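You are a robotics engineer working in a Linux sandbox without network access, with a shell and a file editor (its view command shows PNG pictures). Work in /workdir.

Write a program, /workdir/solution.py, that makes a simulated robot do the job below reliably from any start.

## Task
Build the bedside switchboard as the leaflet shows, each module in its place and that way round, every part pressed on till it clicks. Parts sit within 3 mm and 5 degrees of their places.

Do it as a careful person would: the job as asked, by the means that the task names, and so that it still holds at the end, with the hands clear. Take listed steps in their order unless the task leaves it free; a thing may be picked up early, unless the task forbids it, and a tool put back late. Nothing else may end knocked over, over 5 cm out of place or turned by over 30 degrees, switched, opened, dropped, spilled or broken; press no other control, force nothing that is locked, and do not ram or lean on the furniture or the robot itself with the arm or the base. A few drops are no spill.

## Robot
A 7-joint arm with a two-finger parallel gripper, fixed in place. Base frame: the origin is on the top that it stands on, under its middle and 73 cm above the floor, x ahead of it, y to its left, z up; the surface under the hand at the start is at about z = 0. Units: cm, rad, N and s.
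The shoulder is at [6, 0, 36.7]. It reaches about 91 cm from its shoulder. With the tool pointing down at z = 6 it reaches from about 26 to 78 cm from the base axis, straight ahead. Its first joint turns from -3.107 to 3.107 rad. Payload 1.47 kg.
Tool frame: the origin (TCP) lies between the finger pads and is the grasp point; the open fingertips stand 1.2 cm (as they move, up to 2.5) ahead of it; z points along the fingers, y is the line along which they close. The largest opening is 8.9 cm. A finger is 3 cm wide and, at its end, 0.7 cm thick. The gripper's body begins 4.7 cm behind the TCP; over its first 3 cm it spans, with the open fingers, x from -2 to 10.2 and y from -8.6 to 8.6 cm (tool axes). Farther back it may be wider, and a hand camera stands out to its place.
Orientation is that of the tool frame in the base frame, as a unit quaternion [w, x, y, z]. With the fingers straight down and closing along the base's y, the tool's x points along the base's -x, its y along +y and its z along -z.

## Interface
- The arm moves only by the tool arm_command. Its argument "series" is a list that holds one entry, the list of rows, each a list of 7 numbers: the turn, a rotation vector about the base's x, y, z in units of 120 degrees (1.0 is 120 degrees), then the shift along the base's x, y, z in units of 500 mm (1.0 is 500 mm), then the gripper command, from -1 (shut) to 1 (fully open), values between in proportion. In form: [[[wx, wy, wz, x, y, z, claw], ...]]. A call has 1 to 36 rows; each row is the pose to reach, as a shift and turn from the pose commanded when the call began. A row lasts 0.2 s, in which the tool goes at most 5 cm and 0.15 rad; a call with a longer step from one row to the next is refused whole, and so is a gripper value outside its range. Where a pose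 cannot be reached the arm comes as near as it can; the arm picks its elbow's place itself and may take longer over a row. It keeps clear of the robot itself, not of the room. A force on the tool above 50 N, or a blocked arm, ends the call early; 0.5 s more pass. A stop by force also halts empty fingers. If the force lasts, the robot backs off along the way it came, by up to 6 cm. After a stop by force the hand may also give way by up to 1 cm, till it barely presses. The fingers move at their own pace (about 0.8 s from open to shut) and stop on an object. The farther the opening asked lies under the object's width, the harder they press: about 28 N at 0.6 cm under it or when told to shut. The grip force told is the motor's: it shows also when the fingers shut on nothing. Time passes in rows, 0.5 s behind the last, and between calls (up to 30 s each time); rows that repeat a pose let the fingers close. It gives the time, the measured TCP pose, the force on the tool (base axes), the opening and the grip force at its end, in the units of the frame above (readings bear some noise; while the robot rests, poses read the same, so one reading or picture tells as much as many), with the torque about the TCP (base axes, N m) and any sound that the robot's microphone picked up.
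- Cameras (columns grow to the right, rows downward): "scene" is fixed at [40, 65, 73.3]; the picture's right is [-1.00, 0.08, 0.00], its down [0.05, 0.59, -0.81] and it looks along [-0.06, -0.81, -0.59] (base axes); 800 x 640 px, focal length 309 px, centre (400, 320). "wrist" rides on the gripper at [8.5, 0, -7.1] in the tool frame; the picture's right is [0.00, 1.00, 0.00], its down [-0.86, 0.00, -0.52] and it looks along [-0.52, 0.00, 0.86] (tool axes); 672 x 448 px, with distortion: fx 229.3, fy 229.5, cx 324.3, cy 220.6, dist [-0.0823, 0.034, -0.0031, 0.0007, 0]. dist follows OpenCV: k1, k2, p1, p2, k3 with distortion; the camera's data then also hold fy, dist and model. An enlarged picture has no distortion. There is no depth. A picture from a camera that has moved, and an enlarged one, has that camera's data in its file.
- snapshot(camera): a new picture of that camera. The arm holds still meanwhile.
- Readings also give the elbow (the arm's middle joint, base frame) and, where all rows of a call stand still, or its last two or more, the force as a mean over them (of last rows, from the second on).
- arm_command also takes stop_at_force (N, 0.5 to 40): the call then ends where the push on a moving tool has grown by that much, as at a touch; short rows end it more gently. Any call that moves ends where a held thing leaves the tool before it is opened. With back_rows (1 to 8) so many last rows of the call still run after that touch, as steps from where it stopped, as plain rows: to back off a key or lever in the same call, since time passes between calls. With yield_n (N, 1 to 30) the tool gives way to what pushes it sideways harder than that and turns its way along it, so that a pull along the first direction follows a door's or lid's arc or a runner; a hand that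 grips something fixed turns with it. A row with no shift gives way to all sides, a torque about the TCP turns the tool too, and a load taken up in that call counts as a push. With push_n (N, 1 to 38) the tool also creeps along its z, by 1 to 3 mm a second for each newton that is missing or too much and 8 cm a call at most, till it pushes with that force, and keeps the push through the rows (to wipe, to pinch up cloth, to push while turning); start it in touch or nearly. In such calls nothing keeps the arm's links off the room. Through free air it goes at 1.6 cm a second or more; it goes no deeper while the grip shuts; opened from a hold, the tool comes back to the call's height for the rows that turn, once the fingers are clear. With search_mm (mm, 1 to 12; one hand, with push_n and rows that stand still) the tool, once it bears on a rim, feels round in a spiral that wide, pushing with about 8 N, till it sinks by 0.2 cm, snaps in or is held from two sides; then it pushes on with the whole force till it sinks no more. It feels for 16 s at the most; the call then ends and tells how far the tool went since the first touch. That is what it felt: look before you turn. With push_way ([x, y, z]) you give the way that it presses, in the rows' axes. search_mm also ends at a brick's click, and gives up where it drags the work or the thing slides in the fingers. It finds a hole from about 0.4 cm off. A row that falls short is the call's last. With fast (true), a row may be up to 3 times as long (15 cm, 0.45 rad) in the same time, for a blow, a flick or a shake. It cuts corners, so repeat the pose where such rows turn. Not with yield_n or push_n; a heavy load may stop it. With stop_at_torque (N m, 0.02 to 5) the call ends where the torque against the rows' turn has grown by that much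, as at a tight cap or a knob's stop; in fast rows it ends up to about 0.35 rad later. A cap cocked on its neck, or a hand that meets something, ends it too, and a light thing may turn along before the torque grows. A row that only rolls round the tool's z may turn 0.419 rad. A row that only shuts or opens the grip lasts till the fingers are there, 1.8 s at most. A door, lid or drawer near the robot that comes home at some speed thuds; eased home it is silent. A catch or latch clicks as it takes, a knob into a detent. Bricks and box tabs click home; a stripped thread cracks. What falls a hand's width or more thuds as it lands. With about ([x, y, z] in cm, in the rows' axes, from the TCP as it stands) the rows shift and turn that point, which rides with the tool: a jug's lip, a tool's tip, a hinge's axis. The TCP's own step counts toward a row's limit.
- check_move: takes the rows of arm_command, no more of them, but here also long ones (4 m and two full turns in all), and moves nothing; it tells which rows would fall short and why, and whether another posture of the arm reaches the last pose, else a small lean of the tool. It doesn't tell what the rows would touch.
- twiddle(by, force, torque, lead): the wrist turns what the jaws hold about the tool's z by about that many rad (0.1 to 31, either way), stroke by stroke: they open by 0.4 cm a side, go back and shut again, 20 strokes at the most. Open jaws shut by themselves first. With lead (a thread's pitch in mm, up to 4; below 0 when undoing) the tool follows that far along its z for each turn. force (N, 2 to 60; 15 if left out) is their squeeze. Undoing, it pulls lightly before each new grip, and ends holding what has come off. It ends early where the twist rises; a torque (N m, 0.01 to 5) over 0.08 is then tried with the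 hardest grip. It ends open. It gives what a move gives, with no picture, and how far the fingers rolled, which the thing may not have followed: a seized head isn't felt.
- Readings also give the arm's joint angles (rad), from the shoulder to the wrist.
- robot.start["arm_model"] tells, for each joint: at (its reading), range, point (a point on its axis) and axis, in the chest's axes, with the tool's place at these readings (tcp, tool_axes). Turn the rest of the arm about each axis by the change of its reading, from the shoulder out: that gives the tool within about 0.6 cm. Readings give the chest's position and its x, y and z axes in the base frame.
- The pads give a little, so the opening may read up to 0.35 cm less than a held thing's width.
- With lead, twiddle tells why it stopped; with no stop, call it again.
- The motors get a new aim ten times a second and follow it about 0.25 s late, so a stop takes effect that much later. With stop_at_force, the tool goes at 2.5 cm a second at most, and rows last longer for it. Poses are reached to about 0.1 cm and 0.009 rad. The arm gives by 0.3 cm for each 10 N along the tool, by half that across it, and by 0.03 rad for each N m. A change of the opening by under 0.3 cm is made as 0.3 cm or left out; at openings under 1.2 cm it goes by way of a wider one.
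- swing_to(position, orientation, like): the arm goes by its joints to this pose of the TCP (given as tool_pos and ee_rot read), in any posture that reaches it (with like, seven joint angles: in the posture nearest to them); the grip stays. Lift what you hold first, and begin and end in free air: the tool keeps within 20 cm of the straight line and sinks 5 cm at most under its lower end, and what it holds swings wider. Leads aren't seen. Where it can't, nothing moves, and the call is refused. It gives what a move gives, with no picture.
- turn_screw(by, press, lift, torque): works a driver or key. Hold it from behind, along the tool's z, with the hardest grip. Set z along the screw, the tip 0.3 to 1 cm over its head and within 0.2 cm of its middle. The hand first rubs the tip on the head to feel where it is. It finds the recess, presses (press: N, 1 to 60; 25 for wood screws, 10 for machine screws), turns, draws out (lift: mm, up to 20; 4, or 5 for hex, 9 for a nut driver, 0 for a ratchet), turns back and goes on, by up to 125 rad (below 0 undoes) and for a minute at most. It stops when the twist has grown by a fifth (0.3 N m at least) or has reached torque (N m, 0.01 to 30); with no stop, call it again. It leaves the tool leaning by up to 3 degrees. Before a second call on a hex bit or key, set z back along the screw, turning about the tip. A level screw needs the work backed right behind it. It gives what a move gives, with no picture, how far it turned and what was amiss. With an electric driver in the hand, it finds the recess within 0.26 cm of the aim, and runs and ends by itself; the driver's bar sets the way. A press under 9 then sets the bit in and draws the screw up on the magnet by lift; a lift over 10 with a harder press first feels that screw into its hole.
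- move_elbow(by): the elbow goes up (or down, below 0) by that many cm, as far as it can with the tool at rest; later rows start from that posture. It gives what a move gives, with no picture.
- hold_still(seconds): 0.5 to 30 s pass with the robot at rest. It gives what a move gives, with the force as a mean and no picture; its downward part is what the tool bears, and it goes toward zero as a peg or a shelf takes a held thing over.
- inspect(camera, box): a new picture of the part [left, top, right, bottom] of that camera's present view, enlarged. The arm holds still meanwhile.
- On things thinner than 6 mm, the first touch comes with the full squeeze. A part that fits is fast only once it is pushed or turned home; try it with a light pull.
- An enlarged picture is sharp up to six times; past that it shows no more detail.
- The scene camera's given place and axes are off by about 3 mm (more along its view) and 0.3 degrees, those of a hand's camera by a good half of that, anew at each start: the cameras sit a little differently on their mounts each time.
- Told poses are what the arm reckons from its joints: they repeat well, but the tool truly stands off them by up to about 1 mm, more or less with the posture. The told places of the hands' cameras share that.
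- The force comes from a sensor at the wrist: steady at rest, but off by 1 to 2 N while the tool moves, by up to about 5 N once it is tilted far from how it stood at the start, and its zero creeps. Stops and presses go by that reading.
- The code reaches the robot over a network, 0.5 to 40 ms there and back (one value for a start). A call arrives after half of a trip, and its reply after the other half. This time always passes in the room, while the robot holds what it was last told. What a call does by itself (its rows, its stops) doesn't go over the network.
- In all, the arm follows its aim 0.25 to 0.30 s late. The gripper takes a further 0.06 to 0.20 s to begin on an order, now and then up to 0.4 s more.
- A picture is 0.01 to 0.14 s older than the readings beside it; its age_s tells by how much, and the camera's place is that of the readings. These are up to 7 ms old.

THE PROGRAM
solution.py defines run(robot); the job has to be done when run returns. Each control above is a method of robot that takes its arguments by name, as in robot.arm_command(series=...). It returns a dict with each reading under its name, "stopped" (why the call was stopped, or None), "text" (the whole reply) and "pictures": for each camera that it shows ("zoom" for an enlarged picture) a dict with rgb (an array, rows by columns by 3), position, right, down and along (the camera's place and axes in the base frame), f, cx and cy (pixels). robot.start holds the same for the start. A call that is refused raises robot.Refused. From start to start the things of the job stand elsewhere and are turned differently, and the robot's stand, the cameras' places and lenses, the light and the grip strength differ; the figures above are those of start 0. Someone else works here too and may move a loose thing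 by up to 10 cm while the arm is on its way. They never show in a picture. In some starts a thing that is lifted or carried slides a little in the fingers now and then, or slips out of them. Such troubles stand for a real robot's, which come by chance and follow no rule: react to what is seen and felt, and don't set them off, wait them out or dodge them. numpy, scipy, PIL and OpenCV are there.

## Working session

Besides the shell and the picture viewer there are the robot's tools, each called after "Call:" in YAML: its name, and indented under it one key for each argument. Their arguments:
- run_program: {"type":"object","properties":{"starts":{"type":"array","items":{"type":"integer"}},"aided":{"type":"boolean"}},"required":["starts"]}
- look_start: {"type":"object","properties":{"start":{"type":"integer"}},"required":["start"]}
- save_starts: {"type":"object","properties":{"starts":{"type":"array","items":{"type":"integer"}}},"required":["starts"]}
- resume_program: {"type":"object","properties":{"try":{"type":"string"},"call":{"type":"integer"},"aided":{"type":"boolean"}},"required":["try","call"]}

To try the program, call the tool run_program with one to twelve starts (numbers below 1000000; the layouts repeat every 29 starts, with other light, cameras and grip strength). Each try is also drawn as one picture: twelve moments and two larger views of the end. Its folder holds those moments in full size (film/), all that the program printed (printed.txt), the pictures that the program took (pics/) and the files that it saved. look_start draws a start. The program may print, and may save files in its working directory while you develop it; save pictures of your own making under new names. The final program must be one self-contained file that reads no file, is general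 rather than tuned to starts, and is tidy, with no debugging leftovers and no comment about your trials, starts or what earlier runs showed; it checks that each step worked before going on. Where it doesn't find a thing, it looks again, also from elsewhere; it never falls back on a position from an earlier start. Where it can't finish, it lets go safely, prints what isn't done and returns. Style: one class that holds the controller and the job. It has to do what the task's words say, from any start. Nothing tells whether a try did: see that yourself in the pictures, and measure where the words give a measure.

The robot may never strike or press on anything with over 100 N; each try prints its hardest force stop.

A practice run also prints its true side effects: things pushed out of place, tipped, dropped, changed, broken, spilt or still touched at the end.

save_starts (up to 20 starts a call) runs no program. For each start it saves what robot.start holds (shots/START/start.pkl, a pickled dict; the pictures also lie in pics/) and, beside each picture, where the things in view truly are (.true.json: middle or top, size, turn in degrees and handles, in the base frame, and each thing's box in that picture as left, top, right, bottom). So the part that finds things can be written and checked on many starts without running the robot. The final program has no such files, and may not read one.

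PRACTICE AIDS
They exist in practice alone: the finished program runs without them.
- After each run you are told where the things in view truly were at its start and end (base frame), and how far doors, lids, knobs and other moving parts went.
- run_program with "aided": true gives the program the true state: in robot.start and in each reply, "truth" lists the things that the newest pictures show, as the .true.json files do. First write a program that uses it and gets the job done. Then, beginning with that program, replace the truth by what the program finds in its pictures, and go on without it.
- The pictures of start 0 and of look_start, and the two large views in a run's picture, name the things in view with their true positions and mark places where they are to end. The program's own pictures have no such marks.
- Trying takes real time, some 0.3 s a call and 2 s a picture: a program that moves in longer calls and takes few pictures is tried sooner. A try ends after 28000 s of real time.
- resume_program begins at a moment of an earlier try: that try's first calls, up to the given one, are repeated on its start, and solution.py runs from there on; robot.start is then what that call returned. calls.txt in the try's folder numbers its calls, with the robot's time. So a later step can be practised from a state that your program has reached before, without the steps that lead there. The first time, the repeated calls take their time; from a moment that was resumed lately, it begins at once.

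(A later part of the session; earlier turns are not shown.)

View /tmp/a.jpg

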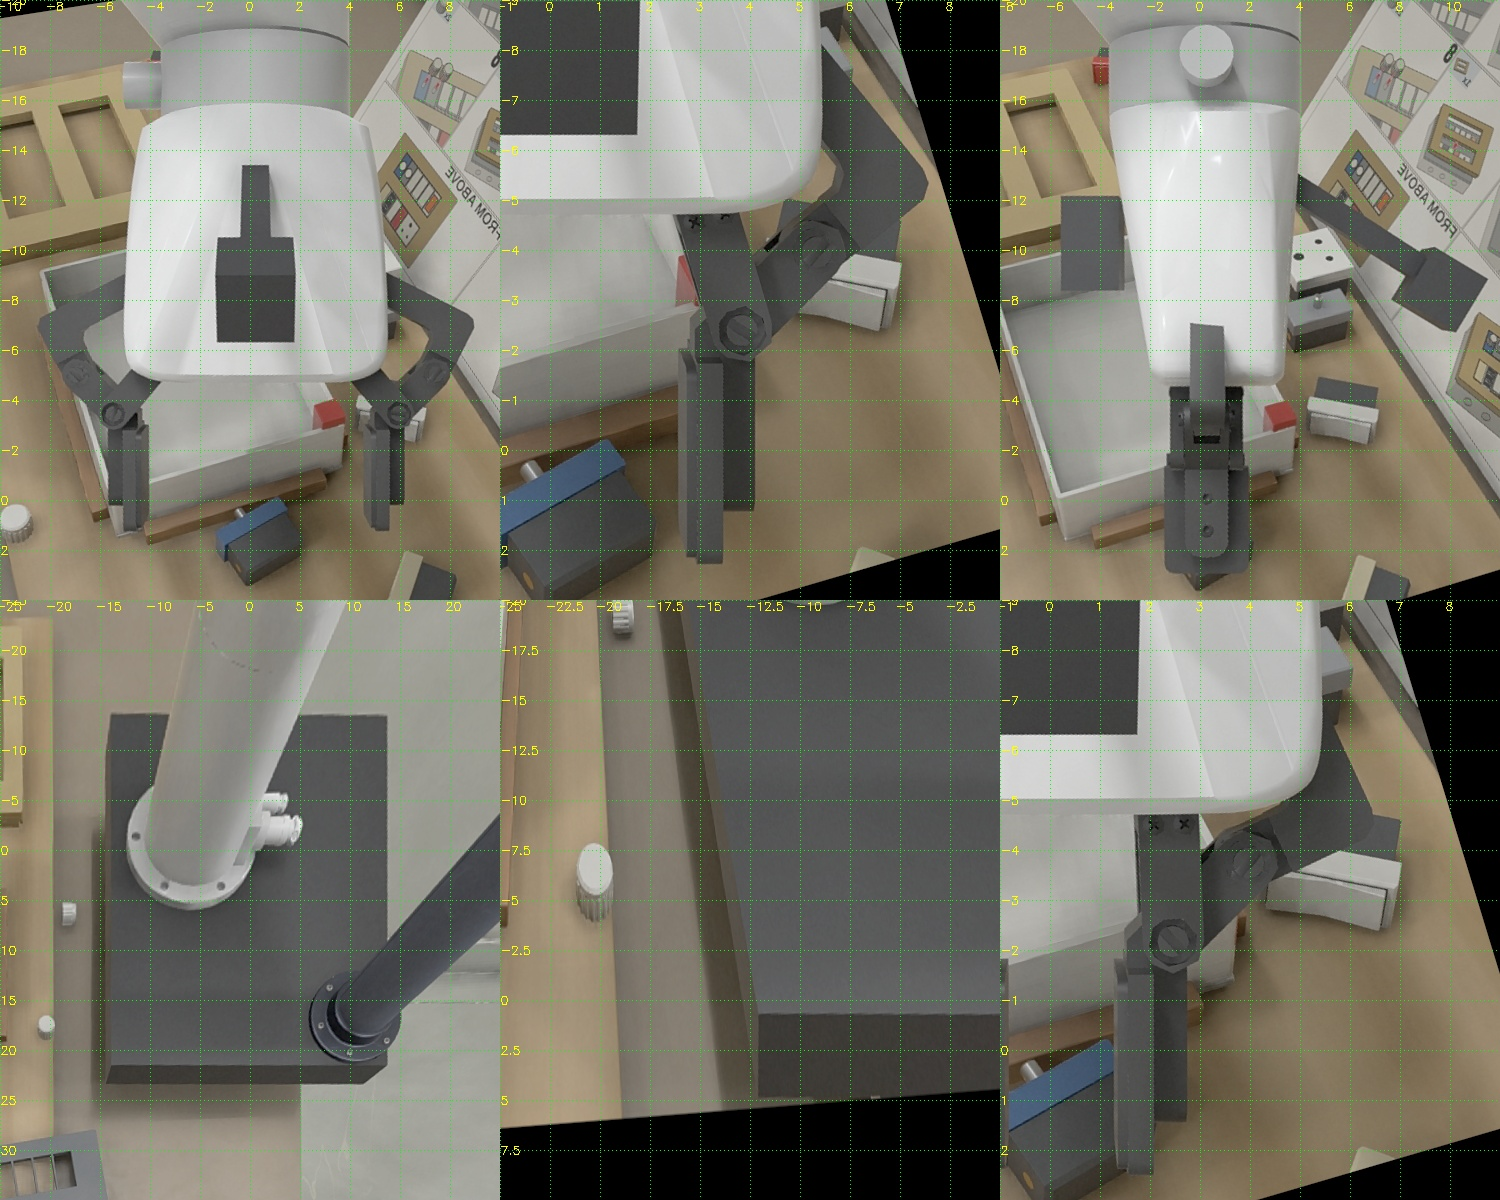

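```bash
mkdir -p /workdir/src; cd /workdir
cat > src/10_geom.py <<'EOF'
"""Builds the bedside switchboard: grid frame, eleven modules, cover plate and two knobs.

Lengths are in cm and angles in rad. A pose is a 4 x 4 matrix. A block is a box given as five
rows: its middle, its three axes and its half sizes. Most functions take whole batches of them.
"""
from types import SimpleNamespace

import cv2
import numpy as np
from scipy import ndimage
from scipy.optimize import linear_sum_assignment
from scipy.spatial.transform import Rotation

# ---------------------------------------------------------------------------------- geometry

X, Y, Z = np.eye(3)


def unit(v):
    return v / np.maximum(np.linalg.norm(v, axis=-1, keepdims=True), 1e-9)


def turn(vector):
    """The pose that turns by a rotation vector."""
    vector = np.asarray(vector, float)
    T = np.tile(np.eye(4), vector.shape[:-1] + (1, 1))
    T[..., :3, :3] = Rotation.from_rotvec(vector.reshape(-1, 3)).as_matrix().reshape(vector.shape + (3,))
    return T


def spin(axis, angle):
    return turn(np.multiply.outer(angle, axis))


def shift(vector):
    vector = np.asarray(vector, float)
    T = np.tile(np.eye(4), vector.shape[:-1] + (1, 1))
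    T[..., :3, 3] = vector
    return T


def inverse(T):
    return np.linalg.inv(T)


def rotation_vector(T):
    return Rotation.from_matrix(T[..., :3, :3].reshape(-1, 3, 3)).as_rotvec().reshape(T.shape[:-2] + (3,))


def carry(T, points):
    """Points (n, 3) as the poses T carry them."""
    return np.asarray(points, float) @ np.swapaxes(T[..., :3, :3], -1, -2) + T[..., None, :3, 3]


def at(T, point):
    return T[..., :3, :3] @ np.asarray(point, float) + T[..., :3, 3]


def heading(T):
    return np.arctan2(T[..., 1, 0], T[..., 0, 0])


def wrapped(angle):
    return (angle + np.pi) % (2 * np.pi) - np.pi


def lattice(*axes):
    return np.stack(np.meshgrid(*axes, indexing="ij"), -1).reshape(-1, len(axes)).astype(float)


def blocks(*spans):
    """Blocks from spans (x0, x1, y0, y1, z0, z1)."""
    s = np.array(spans, float).reshape(-1, 3, 2)
    axes = np.tile(np.eye(3), (len(s), 1, 1))
    return np.concatenate([s.mean(2)[:, None], axes, np.abs(s[:, None, :, 1] - s[:, None, :, 0]) / 2], 1)


def placed(T, B):
    """Blocks (n, 5, 3) as the poses T carry them."""
    out = B @ np.swapaxes(T[..., None, :3, :3], -1, -2)
    out[..., 0, :] += T[..., None, :3, 3]
    out[..., 4, :] = B[:, 4]
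    return out


def grown(B, by):
    B = B.copy()
    B[..., 4, :] += by
    return B


def corners(B):
    signs = lattice([-1, 1], [-1, 1], [-1, 1])
    return (B[:, None, 0] + (signs * B[:, None, 4]) @ B[:, 1:4]).reshape(-1, 3)


def in_blocks(points, B):
    """Points (..., 3) in the frame of each block: (..., n, 3)."""
    flat = B[:, 1:4].reshape(-1, 3)
    return (points @ flat.T).reshape(points.shape[:-1] + (len(B), 3)) - (B[:, 1:4] @ B[:, 0, :, None])[..., 0]


def distance(points, B):
    """Signed distance of points (..., 3) from each block: (..., n)."""
    over = np.abs(in_blocks(points, B)) - B[:, 4]
    return np.linalg.norm(np.maximum(over, 0), axis=-1) + np.minimum(over.max(-1), 0)


def separation(A, B):
    """The widest gap between pairs of blocks along any separating axis; below 0 they overlap."""
    R = A[:, 1:4] @ B[:, 1:4].transpose(0, 2, 1)
    t = (A[:, 1:4] @ (B[:, 0] - A[:, 0])[..., None])[..., 0]
    a, b, Q = A[:, 4], B[:, 4], np.abs(R)
    by_a = np.abs(t) - a - (Q @ b[..., None])[..., 0]
    by_b = np.abs((t[:, None] @ R)[:, 0]) - b - (a[:, None] @ Q)[:, 0]
    i, j = [1, 2, 0], [2, 0, 1]
    by_edges = (np.abs(t[:, j, None] * R[:, i] - t[:, i, None] * R[:, j]) - a[:, i, None] * Q[:, j]
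                - a[:, j, None] * Q[:, i] - b[:, None, i] * Q[:, :, j] - b[:, None, j] * Q[:, :, i] - 1e-4)
    by_edges = by_edges / np.sqrt(np.maximum(1 - R * R, 1e-6))
    return np.concatenate([by_a, by_b, by_edges.reshape(-1, 9)], 1).max(1)


def clearance(T, moving, fixed, limit=3.0):
    """For each pose, the gap between the blocks it carries and the fixed ones, up to a limit."""
    T = T.reshape(-1, 4, 4)
    gap = np.full(len(T), float(limit))
    radius = np.linalg.norm(moving[:, 4], axis=1)
    if len(T):
        reach = (np.linalg.norm(moving[:, 0], axis=1) + radius).max() + limit
        middle = T[:, :3, 3].mean(0)
        fixed = fixed[distance(middle, fixed) < reach + np.linalg.norm(T[:, :3, 3] - middle, axis=1).max()]
    if len(T) and len(fixed):
        A = placed(T, moving)
        n, m, k = np.nonzero(distance(A[:, :, 0], fixed) < radius[:, None] + limit)
        np.minimum.at(gap, n, separation(A[n, m], fixed[k]))
    return gap


def hidden(points, eye, B):
    """Which points a block hides from the eye."""
    if not len(B):
        return np.zeros(points.shape[:-1], bool)
    start = in_blocks(points, B)
    way = in_blocks(np.asarray(eye, float), B) - start
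    way[np.abs(way) < 1e-9] = 1e-9
    a, b = (-B[:, 4] - start) / way, (B[:, 4] - start) / way
    return (np.minimum(np.maximum(a, b).min(-1), 1) > np.maximum(np.minimum(a, b).max(-1), 0)).any(-1)


# ---------------------------------------------------------------------------------- the robot

LINKS = np.array([[6, 0, 36.7], [0, 0, 0], [0, 0, 29.3], [5.25, 0, 0], [-7.75, 0, 34.25],
                  [0, 0, 0], [-7.6, 0, 9.7], [0, 0, 15.0]])
SHOULDER = LINKS[0]
LOW = np.array([-2.6, -1.3, -1.3, 0.44, -3.0, -1.2, -2.95])
HIGH = np.array([2.6, 1.9, 1.3, 3.08, 3.0, 2.3, 2.95])
DOWN = np.diag([-1.0, 1, -1, 1])
CAMERA = np.array([[0, -0.8564, -0.5164, 8.5], [1, 0, 0, 0], [0, -0.5164, 0.8564, -7.1], [0, 0, 0, 1]])
WIDEST = 8.88
STAND = np.concatenate([
    blocks((-13.8, 14.3, -13.7, 21.6, 6.6, 10.3), (-9, 9, -9, 9, 0, 7), (-1, 12.4, -6.4, 6.4, 10, 11.5),
           (1, 11, -5, 5, 10, 30), (0, 12, -7, 7, 27, 43), (-14, -7, 13, 20, 10, 110))])


def lead(opening):
    """How far the fingertips stand ahead of the TCP."""
    return float(np.interp(opening, [0, 0.8, 2.2, 4.4, 6.7, 8.9], [2.45, 2.52, 2.53, 2.39, 1.99, 1.27]))


def fingers(opening, shut=None):
    """Both fingers and their links; with shut, all that the pads sweep between the two openings."""
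    shut = opening if shut is None else shut
    y, tip = opening / 2, lead(opening)
    one = [(-1.52, 1.52, shut / 2, y + 0.7, tip - 4.3, max(tip, lead(shut))),
           (-0.9, 0.9, y, y + 1.45, tip - 4.5, tip - 0.95), (-1.5, 1.5, y, y + 1.9, tip - 5.6, tip - 3.9),
           (-1.1, 1.1, y, y + 3.6, tip - 8, tip - 5.2), (-0.9, 0.9, y, 6.1 + 0.6 * y, -9, tip - 6.3)]
    return blocks(*one, *[(a, b, -c, -d, e, f) for a, b, c, d, e, f in one])


HAND = np.concatenate([
    blocks((-2.4, 3.1, -5.3, 5.3, -8.4, -4.7), (-3.9, 3.9, -5.3, 5.3, -19.5, -8.4), (-5.8, -3, -2.8, 2.8, -12.3, -8.2)),
    placed(CAMERA, blocks((-1.6, 1.6, -1.5, 1.5, -3.0, 0.0), (-0.7, 0.7, -1, 7.5, -3.2, -1.0)))])


def hand(opening, shut=None):
    return np.concatenate([fingers(opening, shut), HAND])


def arm(q):
    """For joint angles (n, 7): the tool's poses, and a point on each joint's axis and that axis."""
    x, y, z = (np.tile(v, (len(q), 1)) for v in (X, Y, Z))
    p, points, axes = 0, [], []
    for i, link in enumerate(LINKS):
        p = p + x * link[0] + y * link[1] + z * link[2]
        if i == 7:
            break
        c, s = np.cos(q[:, i, None]), np.sin(q[:, i, None])
        points.append(p)
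        axes.append(y if i % 2 else z)
        x, y, z = (c * x - s * z, y, s * x + c * z) if i % 2 else (c * x + s * y, c * y - s * x, z)
    T = shift(p)
    T[:, :3, :3] = np.stack([-x, -y, z], 2)
    return T, np.stack(points, 1), np.stack(axes, 1)


def settle_joints(T, q, rounds=18):
    """Joint angles for the poses T, sought from q on, and whether they reach them."""
    q = np.clip(q, LOW, HIGH)
    ease = np.array([1, 1, 0.25, 1, 1, 1, 1])
    for k in range(rounds + 1):
        now, points, axes = arm(q)
        error = np.concatenate([(T - now)[:, :3, 3] / 25, rotation_vector(T @ now.transpose(0, 2, 1))], 1)
        if k == rounds:
            break
        J = np.concatenate([np.cross(axes, now[:, None, :3, 3] - points) / 25, axes], 2)
        pull = (J @ error[..., None])[..., 0]
        free = ease * ~(((q <= LOW) & (pull < 0)) | ((q >= HIGH) & (pull > 0)))
        J = J * free[..., None]
        damping = 2e-5 + 0.05 * (error ** 2).sum(1)[:, None, None]
        step = free * (J @ np.linalg.solve(J.transpose(0, 2, 1) @ J + damping * np.eye(6), error[..., None]))[..., 0]
        q = np.clip(q + step / np.maximum(1, np.abs(step).max(1, keepdims=True) / 0.5), LOW, HIGH)
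    return q, np.linalg.norm(error, axis=1) < 2e-3


def posture_guess(T, flipped):
    """Joint angles with the elbow up that come near the poses T, the wrist flipped or not."""
    q = np.zeros((len(T), 7))
    behind = at(T, [0, 0, -24.7]) - SHOULDER
    wrist = behind - (-7.6 if flipped else 7.6) * unit(behind * [1, 1, 0])
    upper, fore = np.hypot(5.25, 29.3), np.hypot(7.75, 34.25)
    for _ in range(3):
        out, far = np.hypot(wrist[:, 0], wrist[:, 1]), np.clip(np.linalg.norm(wrist, axis=1), 14, 64.6)
        q[:, 0] = np.arctan2(wrist[:, 1], wrist[:, 0])
        q[:, 1] = np.arctan2(out, wrist[:, 2]) - np.arccos((upper ** 2 + far ** 2 - fore ** 2) / (2 * upper * far)) - 0.177
        q[:, 3] = np.arccos((far ** 2 - upper ** 2 - fore ** 2) / (2 * upper * fore)) + 0.4
        forearm = spin(Z, q[:, 0]) @ spin(Y, q[:, 1] + q[:, 3])
        M = forearm.transpose(0, 2, 1)[:, :3, :3] @ (T[:, :3, :3] * [-1, -1, 1])
        sign = -1 if flipped else 1
        q[:, 4] = np.arctan2(sign * M[:, 1, 2], sign * M[:, 0, 2])
        q[:, 5] = sign * np.arccos(np.clip(M[:, 2, 2], -1, 1))
        q[:, 6] = np.arctan2(sign * M[:, 2, 1], -sign * M[:, 2, 0])
        wrist = 0.3 * wrist + 0.7 * (behind + 7.6 * (T @ spin(Z, np.pi - q[:, 6]))[:, :3, 0])
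    return q


def arm_clearance(q, fixed):
    """The gap between the arm's links, taken as balls, and the blocks."""
    _, points, axes = arm(q)
    elbow, wrist = points[:, 3], points[:, 5]
    balls = [(0.5 * (points[:, 1] + elbow), 8), (elbow, 9), (0.6 * elbow + 0.4 * wrist, 7),
             (0.25 * elbow + 0.75 * wrist, 5.5), (wrist, 6), (points[:, 6] - 8 * axes[:, 6], 5), (points[:, 6], 4)]
    middles, radii = np.stack([b[0] for b in balls], 1), np.array([b[1] for b in balls])
    gap = (distance(middles, fixed).min(2) - radii).min(1)
    return np.minimum(gap, (distance(middles[:, 3:], STAND).min(2) - radii[3:]).min(1))


def awkwardness(q):
    """A cost for postures near the joints' limits, near full stretch or with the wrist twisted."""
    room = np.minimum(q - LOW, HIGH - q)
    return (np.maximum(0, 0.3 - room) * 4).sum(1) + 0.25 * np.abs(q[:, 4]) + 0.8 * np.abs(q[:, 2])


def postures(T, fixed, near):
    """The best posture for each pose and its cost, which is infinite where there is none."""
    q, cost = np.zeros((len(T), 7)), np.full(len(T), np.inf)
    sought = np.flatnonzero(np.linalg.norm(at(T, [0, 0, -24.7]) - SHOULDER, axis=1) < 72.5)
    if len(sought):
        both = np.concatenate([T[sought]] * 2)
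        found, reached = settle_joints(both, np.concatenate([posture_guess(T[sought], f) for f in (False, True)]))
        price = awkwardness(found) + 0.35 * np.abs(found - near).max(1)
        price[~reached | (arm_clearance(found, fixed) < 1.0)] = np.inf
        best = price.reshape(2, -1).argmin(0) * len(sought) + np.arange(len(sought))
        q[sought], cost[sought] = found[best], price[best]
    return q, cost
EOF
cat > dev/t_ik.py <<'EOF'
import sys,time; exec(open('../src/10_geom.py').read())
np.set_printoptions(suppress=True,precision=2,linewidth=200)
rng=np.random.default_rng(0)
q=rng.uniform(LOW,HIGH,(20000,7)); q[:,2]=0; q[:,0]*=.5
T=arm(q)[0]; k=(T[:,2,3]>0)&(T[:,2,3]<35)&(T[:,2,2]<-0.3)&(arm_clearance(q,blocks((-200,200,-200,200,-9,0)))>1)&(T[:,0,3]>10); T=T[k][:500]; print(len(T))
t=time.time(); qq,c=postures(T,blocks((-200,200,-200,200,-9,0)),np.array([0,0,0,2,0,1,0])); print(time.time()-t,np.isfinite(c).mean()); print(q[k][:500][~np.isfinite(c)][:10])
t=time.time(); g=clearance(T,hand(5),np.concatenate([STAND,blocks((-200,200,-200,200,-9,0))])); print(time.time()-t,(g>0).mean())
print(corners(HAND[3:4])); print(corners(HAND[4:5]))
for p in ([17.1,-1.7,2.7],[17,4,4],[20,4,4],[86.8,23.9,2.6]):
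    a=lattice(np.arange(0,6.28,.3),np.arange(-1.1,.7,.15))
    T=shift(p)@spin(Z,a[:,0])@spin(Y,-a[:,1])@DOWN
    qq,c=postures(T,blocks((-200,200,-200,200,-9,0)),np.array([0,0,0,2,0,1,0])); g=clearance(T,hand(3),STAND)
    ok=np.isfinite(c)&(g>.5); print(p,ok.sum(),len(T)); 
    if ok.any(): i=np.where(ok,c,99).argmin(); print(a[i],qq[i],c[i],g[i])
EOF
cd dev; python3 t_ik.py
```

```text
500Traceback (most recent call last):
  File "/workdir/dev/t_ik.py", line 6, in <module>
    t=time.time(); qq,c=postures(T,blocks((-200,200,-200,200,-9,0)),np.array([0,0,0,2,0,1,0])); print(time.time()-t,np.isfinite(c).mean()); print(q[k][:500][~np.isfinite(c)][:10])
                        ~~~~~~~~^^^^^^^^^^^^^^^^^^^^^^^^^^^^^^^^^^^^^^^^^^^^^^^^^^^^^^^^^^^^^^
  File "<string>", line 269, in postures
  File "<string>", line 212, in settle_joints
  File "<string>", line 47, in rotation_vector
  File "scipy/spatial/transform/_rotation.pyx", line 1143, in scipy.spatial.transform._rotation.Rotation.from_matrix
ValueError: Non-positive determinant (left-handed or null coordinate frame) in rotation matrix 828: [[ 101.05  143.35  422.94]
 [  50.65   72.51  214.42]
 [ 276.48  395.85 1169.73]].
```

```bash
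cd /workdir; ls; cat src/10_geom.py; cat dev/t_ik.py
```

```text
dev
pics
runs
shots
solution.py
src
start0
summ.py
"""Builds the bedside switchboard: grid frame, eleven modules, cover plate and two knobs.

Lengths are in cm and angles in rad. A pose is a 4 x 4 matrix. A block is a box given as five
rows: its middle, its three axes and its half sizes. Most functions take whole batches of them.
"""
from types import SimpleNamespace

import cv2
import numpy as np
from scipy import ndimage
from scipy.optimize import linear_sum_assignment
from scipy.spatial.transform import Rotation

# ---------------------------------------------------------------------------------- geometry

X, Y, Z = np.eye(3)


def unit(v):
    return v / np.maximum(np.linalg.norm(v, axis=-1, keepdims=True), 1e-9)


def turn(vector):
    """The pose that turns by a rotation vector."""
    vector = np.asarray(vector, float)
    T = np.tile(np.eye(4), vector.shape[:-1] + (1, 1))
    T[..., :3, :3] = Rotation.from_rotvec(vector.reshape(-1, 3)).as_matrix().reshape(vector.shape + (3,))
    return T


def spin(axis, angle):
    return turn(np.multiply.outer(angle, axis))


def shift(vector):
    vector = np.asarray(vector, float)
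    T = np.tile(np.eye(4), vector.shape[:-1] + (1, 1))
    T[..., :3, 3] = vector
    return T


def inverse(T):
    return np.linalg.inv(T)


def rotation_vector(T):
    return Rotation.from_matrix(T[..., :3, :3].reshape(-1, 3, 3)).as_rotvec().reshape(T.shape[:-2] + (3,))


def carry(T, points):
    """Points (n, 3) as the poses T carry them."""
    return np.asarray(points, float) @ np.swapaxes(T[..., :3, :3], -1, -2) + T[..., None, :3, 3]


def at(T, point):
    return T[..., :3, :3] @ np.asarray(point, float) + T[..., :3, 3]


def heading(T):
    return np.arctan2(T[..., 1, 0], T[..., 0, 0])


def wrapped(angle):
    return (angle + np.pi) % (2 * np.pi) - np.pi


def lattice(*axes):
    return np.stack(np.meshgrid(*axes, indexing="ij"), -1).reshape(-1, len(axes)).astype(float)


def blocks(*spans):
    """Blocks from spans (x0, x1, y0, y1, z0, z1)."""
    s = np.array(spans, float).reshape(-1, 3, 2)
    axes = np.tile(np.eye(3), (len(s), 1, 1))
    return np.concatenate([s.mean(2)[:, None], axes, np.abs(s[:, None, :, 1] - s[:, None, :, 0]) / 2], 1)


def placed(T, B):
    """Blocks (n, 5, 3) as the poses T carry them."""
    out = B @ np.swapaxes(T[..., None, :3, :3], -1, -2)
    out[..., 0, :] += T[..., None, :3, 3]
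    out[..., 4, :] = B[:, 4]
    return out


def grown(B, by):
    B = B.copy()
    B[..., 4, :] += by
    return B


def corners(B):
    signs = lattice([-1, 1], [-1, 1], [-1, 1])
    return (B[:, None, 0] + (signs * B[:, None, 4]) @ B[:, 1:4]).reshape(-1, 3)


def in_blocks(points, B):
    """Points (..., 3) in the frame of each block: (..., n, 3)."""
    flat = B[:, 1:4].reshape(-1, 3)
    return (points @ flat.T).reshape(points.shape[:-1] + (len(B), 3)) - (B[:, 1:4] @ B[:, 0, :, None])[..., 0]


def distance(points, B):
    """Signed distance of points (..., 3) from each block: (..., n)."""
    over = np.abs(in_blocks(points, B)) - B[:, 4]
    return np.linalg.norm(np.maximum(over, 0), axis=-1) + np.minimum(over.max(-1), 0)


def separation(A, B):
    """The widest gap between pairs of blocks along any separating axis; below 0 they overlap."""
    R = A[:, 1:4] @ B[:, 1:4].transpose(0, 2, 1)
    t = (A[:, 1:4] @ (B[:, 0] - A[:, 0])[..., None])[..., 0]
    a, b, Q = A[:, 4], B[:, 4], np.abs(R)
    by_a = np.abs(t) - a - (Q @ b[..., None])[..., 0]
    by_b = np.abs((t[:, None] @ R)[:, 0]) - b - (a[:, None] @ Q)[:, 0]
    i, j = [1, 2, 0], [2, 0, 1]
    by_edges = (np.abs(t[:, j, None] * R[:, i] - t[:, i, None] * R[:, j]) - a[:, i, None] * Q[:, j]
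                - a[:, j, None] * Q[:, i] - b[:, None, i] * Q[:, :, j] - b[:, None, j] * Q[:, :, i] - 1e-4)
    by_edges = by_edges / np.sqrt(np.maximum(1 - R * R, 1e-6))
    return np.concatenate([by_a, by_b, by_edges.reshape(-1, 9)], 1).max(1)


def clearance(T, moving, fixed, limit=3.0):
    """For each pose, the gap between the blocks it carries and the fixed ones, up to a limit."""
    T = T.reshape(-1, 4, 4)
    gap = np.full(len(T), float(limit))
    radius = np.linalg.norm(moving[:, 4], axis=1)
    if len(T):
        reach = (np.linalg.norm(moving[:, 0], axis=1) + radius).max() + limit
        middle = T[:, :3, 3].mean(0)
        fixed = fixed[distance(middle, fixed) < reach + np.linalg.norm(T[:, :3, 3] - middle, axis=1).max()]
    if len(T) and len(fixed):
        A = placed(T, moving)
        n, m, k = np.nonzero(distance(A[:, :, 0], fixed) < radius[:, None] + limit)
        np.minimum.at(gap, n, separation(A[n, m], fixed[k]))
    return gap


def hidden(points, eye, B):
    """Which points a block hides from the eye."""
    if not len(B):
        return np.zeros(points.shape[:-1], bool)
    start = in_blocks(points, B)
    way = in_blocks(np.asarray(eye, float), B) - start
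    way[np.abs(way) < 1e-9] = 1e-9
    a, b = (-B[:, 4] - start) / way, (B[:, 4] - start) / way
    return (np.minimum(np.maximum(a, b).min(-1), 1) > np.maximum(np.minimum(a, b).max(-1), 0)).any(-1)


# ---------------------------------------------------------------------------------- the robot

LINKS = np.array([[6, 0, 36.7], [0, 0, 0], [0, 0, 29.3], [5.25, 0, 0], [-7.75, 0, 34.25],
                  [0, 0, 0], [-7.6, 0, 9.7], [0, 0, 15.0]])
SHOULDER = LINKS[0]
LOW = np.array([-2.6, -1.3, -1.3, 0.44, -3.0, -1.2, -2.95])
HIGH = np.array([2.6, 1.9, 1.3, 3.08, 3.0, 2.3, 2.95])
DOWN = np.diag([-1.0, 1, -1, 1])
CAMERA = np.array([[0, -0.8564, -0.5164, 8.5], [1, 0, 0, 0], [0, -0.5164, 0.8564, -7.1], [0, 0, 0, 1]])
WIDEST = 8.88
STAND = np.concatenate([
    blocks((-13.8, 14.3, -13.7, 21.6, 6.6, 10.3), (-9, 9, -9, 9, 0, 7), (-1, 12.4, -6.4, 6.4, 10, 11.5),
           (1, 11, -5, 5, 10, 30), (0, 12, -7, 7, 27, 43), (-14, -7, 13, 20, 10, 110))])


def lead(opening):
    """How far the fingertips stand ahead of the TCP."""
    return float(np.interp(opening, [0, 0.8, 2.2, 4.4, 6.7, 8.9], [2.45, 2.52, 2.53, 2.39, 1.99, 1.27]))


def fingers(opening, shut=None):
    """Both fingers and their links; with shut, all that the pads sweep between the two openings."""
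    shut = opening if shut is None else shut
    y, tip = opening / 2, lead(opening)
    one = [(-1.52, 1.52, shut / 2, y + 0.7, tip - 4.3, max(tip, lead(shut))),
           (-0.9, 0.9, y, y + 1.45, tip - 4.5, tip - 0.95), (-1.5, 1.5, y, y + 1.9, tip - 5.6, tip - 3.9),
           (-1.1, 1.1, y, y + 3.6, tip - 8, tip - 5.2), (-0.9, 0.9, y, 6.1 + 0.6 * y, -9, tip - 6.3)]
    return blocks(*one, *[(a, b, -c, -d, e, f) for a, b, c, d, e, f in one])


HAND = np.concatenate([
    blocks((-2.4, 3.1, -5.3, 5.3, -8.4, -4.7), (-3.9, 3.9, -5.3, 5.3, -19.5, -8.4), (-5.8, -3, -2.8, 2.8, -12.3, -8.2)),
    placed(CAMERA, blocks((-1.6, 1.6, -1.5, 1.5, -3.0, 0.0), (-0.7, 0.7, -1, 7.5, -3.2, -1.0)))])


def hand(opening, shut=None):
    return np.concatenate([fingers(opening, shut), HAND])


def arm(q):
    """For joint angles (n, 7): the tool's poses, and a point on each joint's axis and that axis."""
    x, y, z = (np.tile(v, (len(q), 1)) for v in (X, Y, Z))
    p, points, axes = 0, [], []
    for i, link in enumerate(LINKS):
        p = p + x * link[0] + y * link[1] + z * link[2]
        if i == 7:
            break
        c, s = np.cos(q[:, i, None]), np.sin(q[:, i, None])
        points.append(p)
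        axes.append(y if i % 2 else z)
        x, y, z = (c * x - s * z, y, s * x + c * z) if i % 2 else (c * x + s * y, c * y - s * x, z)
    T = shift(p)
    T[:, :3, :3] = np.stack([-x, -y, z], 2)
    return T, np.stack(points, 1), np.stack(axes, 1)


def settle_joints(T, q, rounds=18):
    """Joint angles for the poses T, sought from q on, and whether they reach them."""
    q = np.clip(q, LOW, HIGH)
    ease = np.array([1, 1, 0.25, 1, 1, 1, 1])
    for k in range(rounds + 1):
        now, points, axes = arm(q)
        error = np.concatenate([(T - now)[:, :3, 3] / 25, rotation_vector(T @ now.transpose(0, 2, 1))], 1)
        if k == rounds:
            break
        J = np.concatenate([np.cross(axes, now[:, None, :3, 3] - points) / 25, axes], 2)
        pull = (J @ error[..., None])[..., 0]
        free = ease * ~(((q <= LOW) & (pull < 0)) | ((q >= HIGH) & (pull > 0)))
        J = J * free[..., None]
        damping = 2e-5 + 0.05 * (error ** 2).sum(1)[:, None, None]
        step = free * (J @ np.linalg.solve(J.transpose(0, 2, 1) @ J + damping * np.eye(6), error[..., None]))[..., 0]
        q = np.clip(q + step / np.maximum(1, np.abs(step).max(1, keepdims=True) / 0.5), LOW, HIGH)
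    return q, np.linalg.norm(error, axis=1) < 2e-3


def posture_guess(T, flipped):
    """Joint angles with the elbow up that come near the poses T, the wrist flipped or not."""
    q = np.zeros((len(T), 7))
    behind = at(T, [0, 0, -24.7]) - SHOULDER
    wrist = behind - (-7.6 if flipped else 7.6) * unit(behind * [1, 1, 0])
    upper, fore = np.hypot(5.25, 29.3), np.hypot(7.75, 34.25)
    for _ in range(3):
        out, far = np.hypot(wrist[:, 0], wrist[:, 1]), np.clip(np.linalg.norm(wrist, axis=1), 14, 64.6)
        q[:, 0] = np.arctan2(wrist[:, 1], wrist[:, 0])
        q[:, 1] = np.arctan2(out, wrist[:, 2]) - np.arccos((upper ** 2 + far ** 2 - fore ** 2) / (2 * upper * far)) - 0.177
        q[:, 3] = np.arccos((far ** 2 - upper ** 2 - fore ** 2) / (2 * upper * fore)) + 0.4
        forearm = spin(Z, q[:, 0]) @ spin(Y, q[:, 1] + q[:, 3])
        M = forearm.transpose(0, 2, 1)[:, :3, :3] @ (T[:, :3, :3] * [-1, -1, 1])
        sign = -1 if flipped else 1
        q[:, 4] = np.arctan2(sign * M[:, 1, 2], sign * M[:, 0, 2])
        q[:, 5] = sign * np.arccos(np.clip(M[:, 2, 2], -1, 1))
        q[:, 6] = np.arctan2(sign * M[:, 2, 1], -sign * M[:, 2, 0])
        wrist = 0.3 * wrist + 0.7 * (behind + 7.6 * (T @ spin(Z, np.pi - q[:, 6]))[:, :3, 0])
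    return q


def arm_clearance(q, fixed):
    """The gap between the arm's links, taken as balls, and the blocks."""
    _, points, axes = arm(q)
    elbow, wrist = points[:, 3], points[:, 5]
    balls = [(0.5 * (points[:, 1] + elbow), 8), (elbow, 9), (0.6 * elbow + 0.4 * wrist, 7),
             (0.25 * elbow + 0.75 * wrist, 5.5), (wrist, 6), (points[:, 6] - 8 * axes[:, 6], 5), (points[:, 6], 4)]
    middles, radii = np.stack([b[0] for b in balls], 1), np.array([b[1] for b in balls])
    gap = (distance(middles, fixed).min(2) - radii).min(1)
    return np.minimum(gap, (distance(middles[:, 3:], STAND).min(2) - radii[3:]).min(1))


def awkwardness(q):
    """A cost for postures near the joints' limits, near full stretch or with the wrist twisted."""
    room = np.minimum(q - LOW, HIGH - q)
    return (np.maximum(0, 0.3 - room) * 4).sum(1) + 0.25 * np.abs(q[:, 4]) + 0.8 * np.abs(q[:, 2])


def postures(T, fixed, near):
    """The best posture for each pose and its cost, which is infinite where there is none."""
    q, cost = np.zeros((len(T), 7)), np.full(len(T), np.inf)
    sought = np.flatnonzero(np.linalg.norm(at(T, [0, 0, -24.7]) - SHOULDER, axis=1) < 72.5)
    if len(sought):
        both = np.concatenate([T[sought]] * 2)
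        found, reached = settle_joints(both, np.concatenate([posture_guess(T[sought], f) for f in (False, True)]))
        price = awkwardness(found) + 0.35 * np.abs(found - near).max(1)
        price[~reached | (arm_clearance(found, fixed) < 1.0)] = np.inf
        best = price.reshape(2, -1).argmin(0) * len(sought) + np.arange(len(sought))
        q[sought], cost[sought] = found[best], price[best]
    return q, cost
import sys,time; exec(open('../src/10_geom.py').read())
np.set_printoptions(suppress=True,precision=2,linewidth=200)
rng=np.random.default_rng(0)
q=rng.uniform(LOW,HIGH,(20000,7)); q[:,2]=0; q[:,0]*=.5
T=arm(q)[0]; k=(T[:,2,3]>0)&(T[:,2,3]<35)&(T[:,2,2]<-0.3)&(arm_clearance(q,blocks((-200,200,-200,200,-9,0)))>1)&(T[:,0,3]>10); T=T[k][:500]; print(len(T))
t=time.time(); qq,c=postures(T,blocks((-200,200,-200,200,-9,0)),np.array([0,0,0,2,0,1,0])); print(time.time()-t,np.isfinite(c).mean()); print(q[k][:500][~np.isfinite(c)][:10])
t=time.time(); g=clearance(T,hand(5),np.concatenate([STAND,blocks((-200,200,-200,200,-9,0))])); print(time.time()-t,(g>0).mean())
print(corners(HAND[3:4])); print(corners(HAND[4:5]))
for p in ([17.1,-1.7,2.7],[17,4,4],[20,4,4],[86.8,23.9,2.6]):
    a=lattice(np.arange(0,6.28,.3),np.arange(-1.1,.7,.15))
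    T=shift(p)@spin(Z,a[:,0])@spin(Y,-a[:,1])@DOWN
    qq,c=postures(T,blocks((-200,200,-200,200,-9,0)),np.array([0,0,0,2,0,1,0])); g=clearance(T,hand(3),STAND)
    ok=np.isfinite(c)&(g>.5); print(p,ok.sum(),len(T)); 
    if ok.any(): i=np.where(ok,c,99).argmin(); print(a[i],qq[i],c[i],g[i])
```

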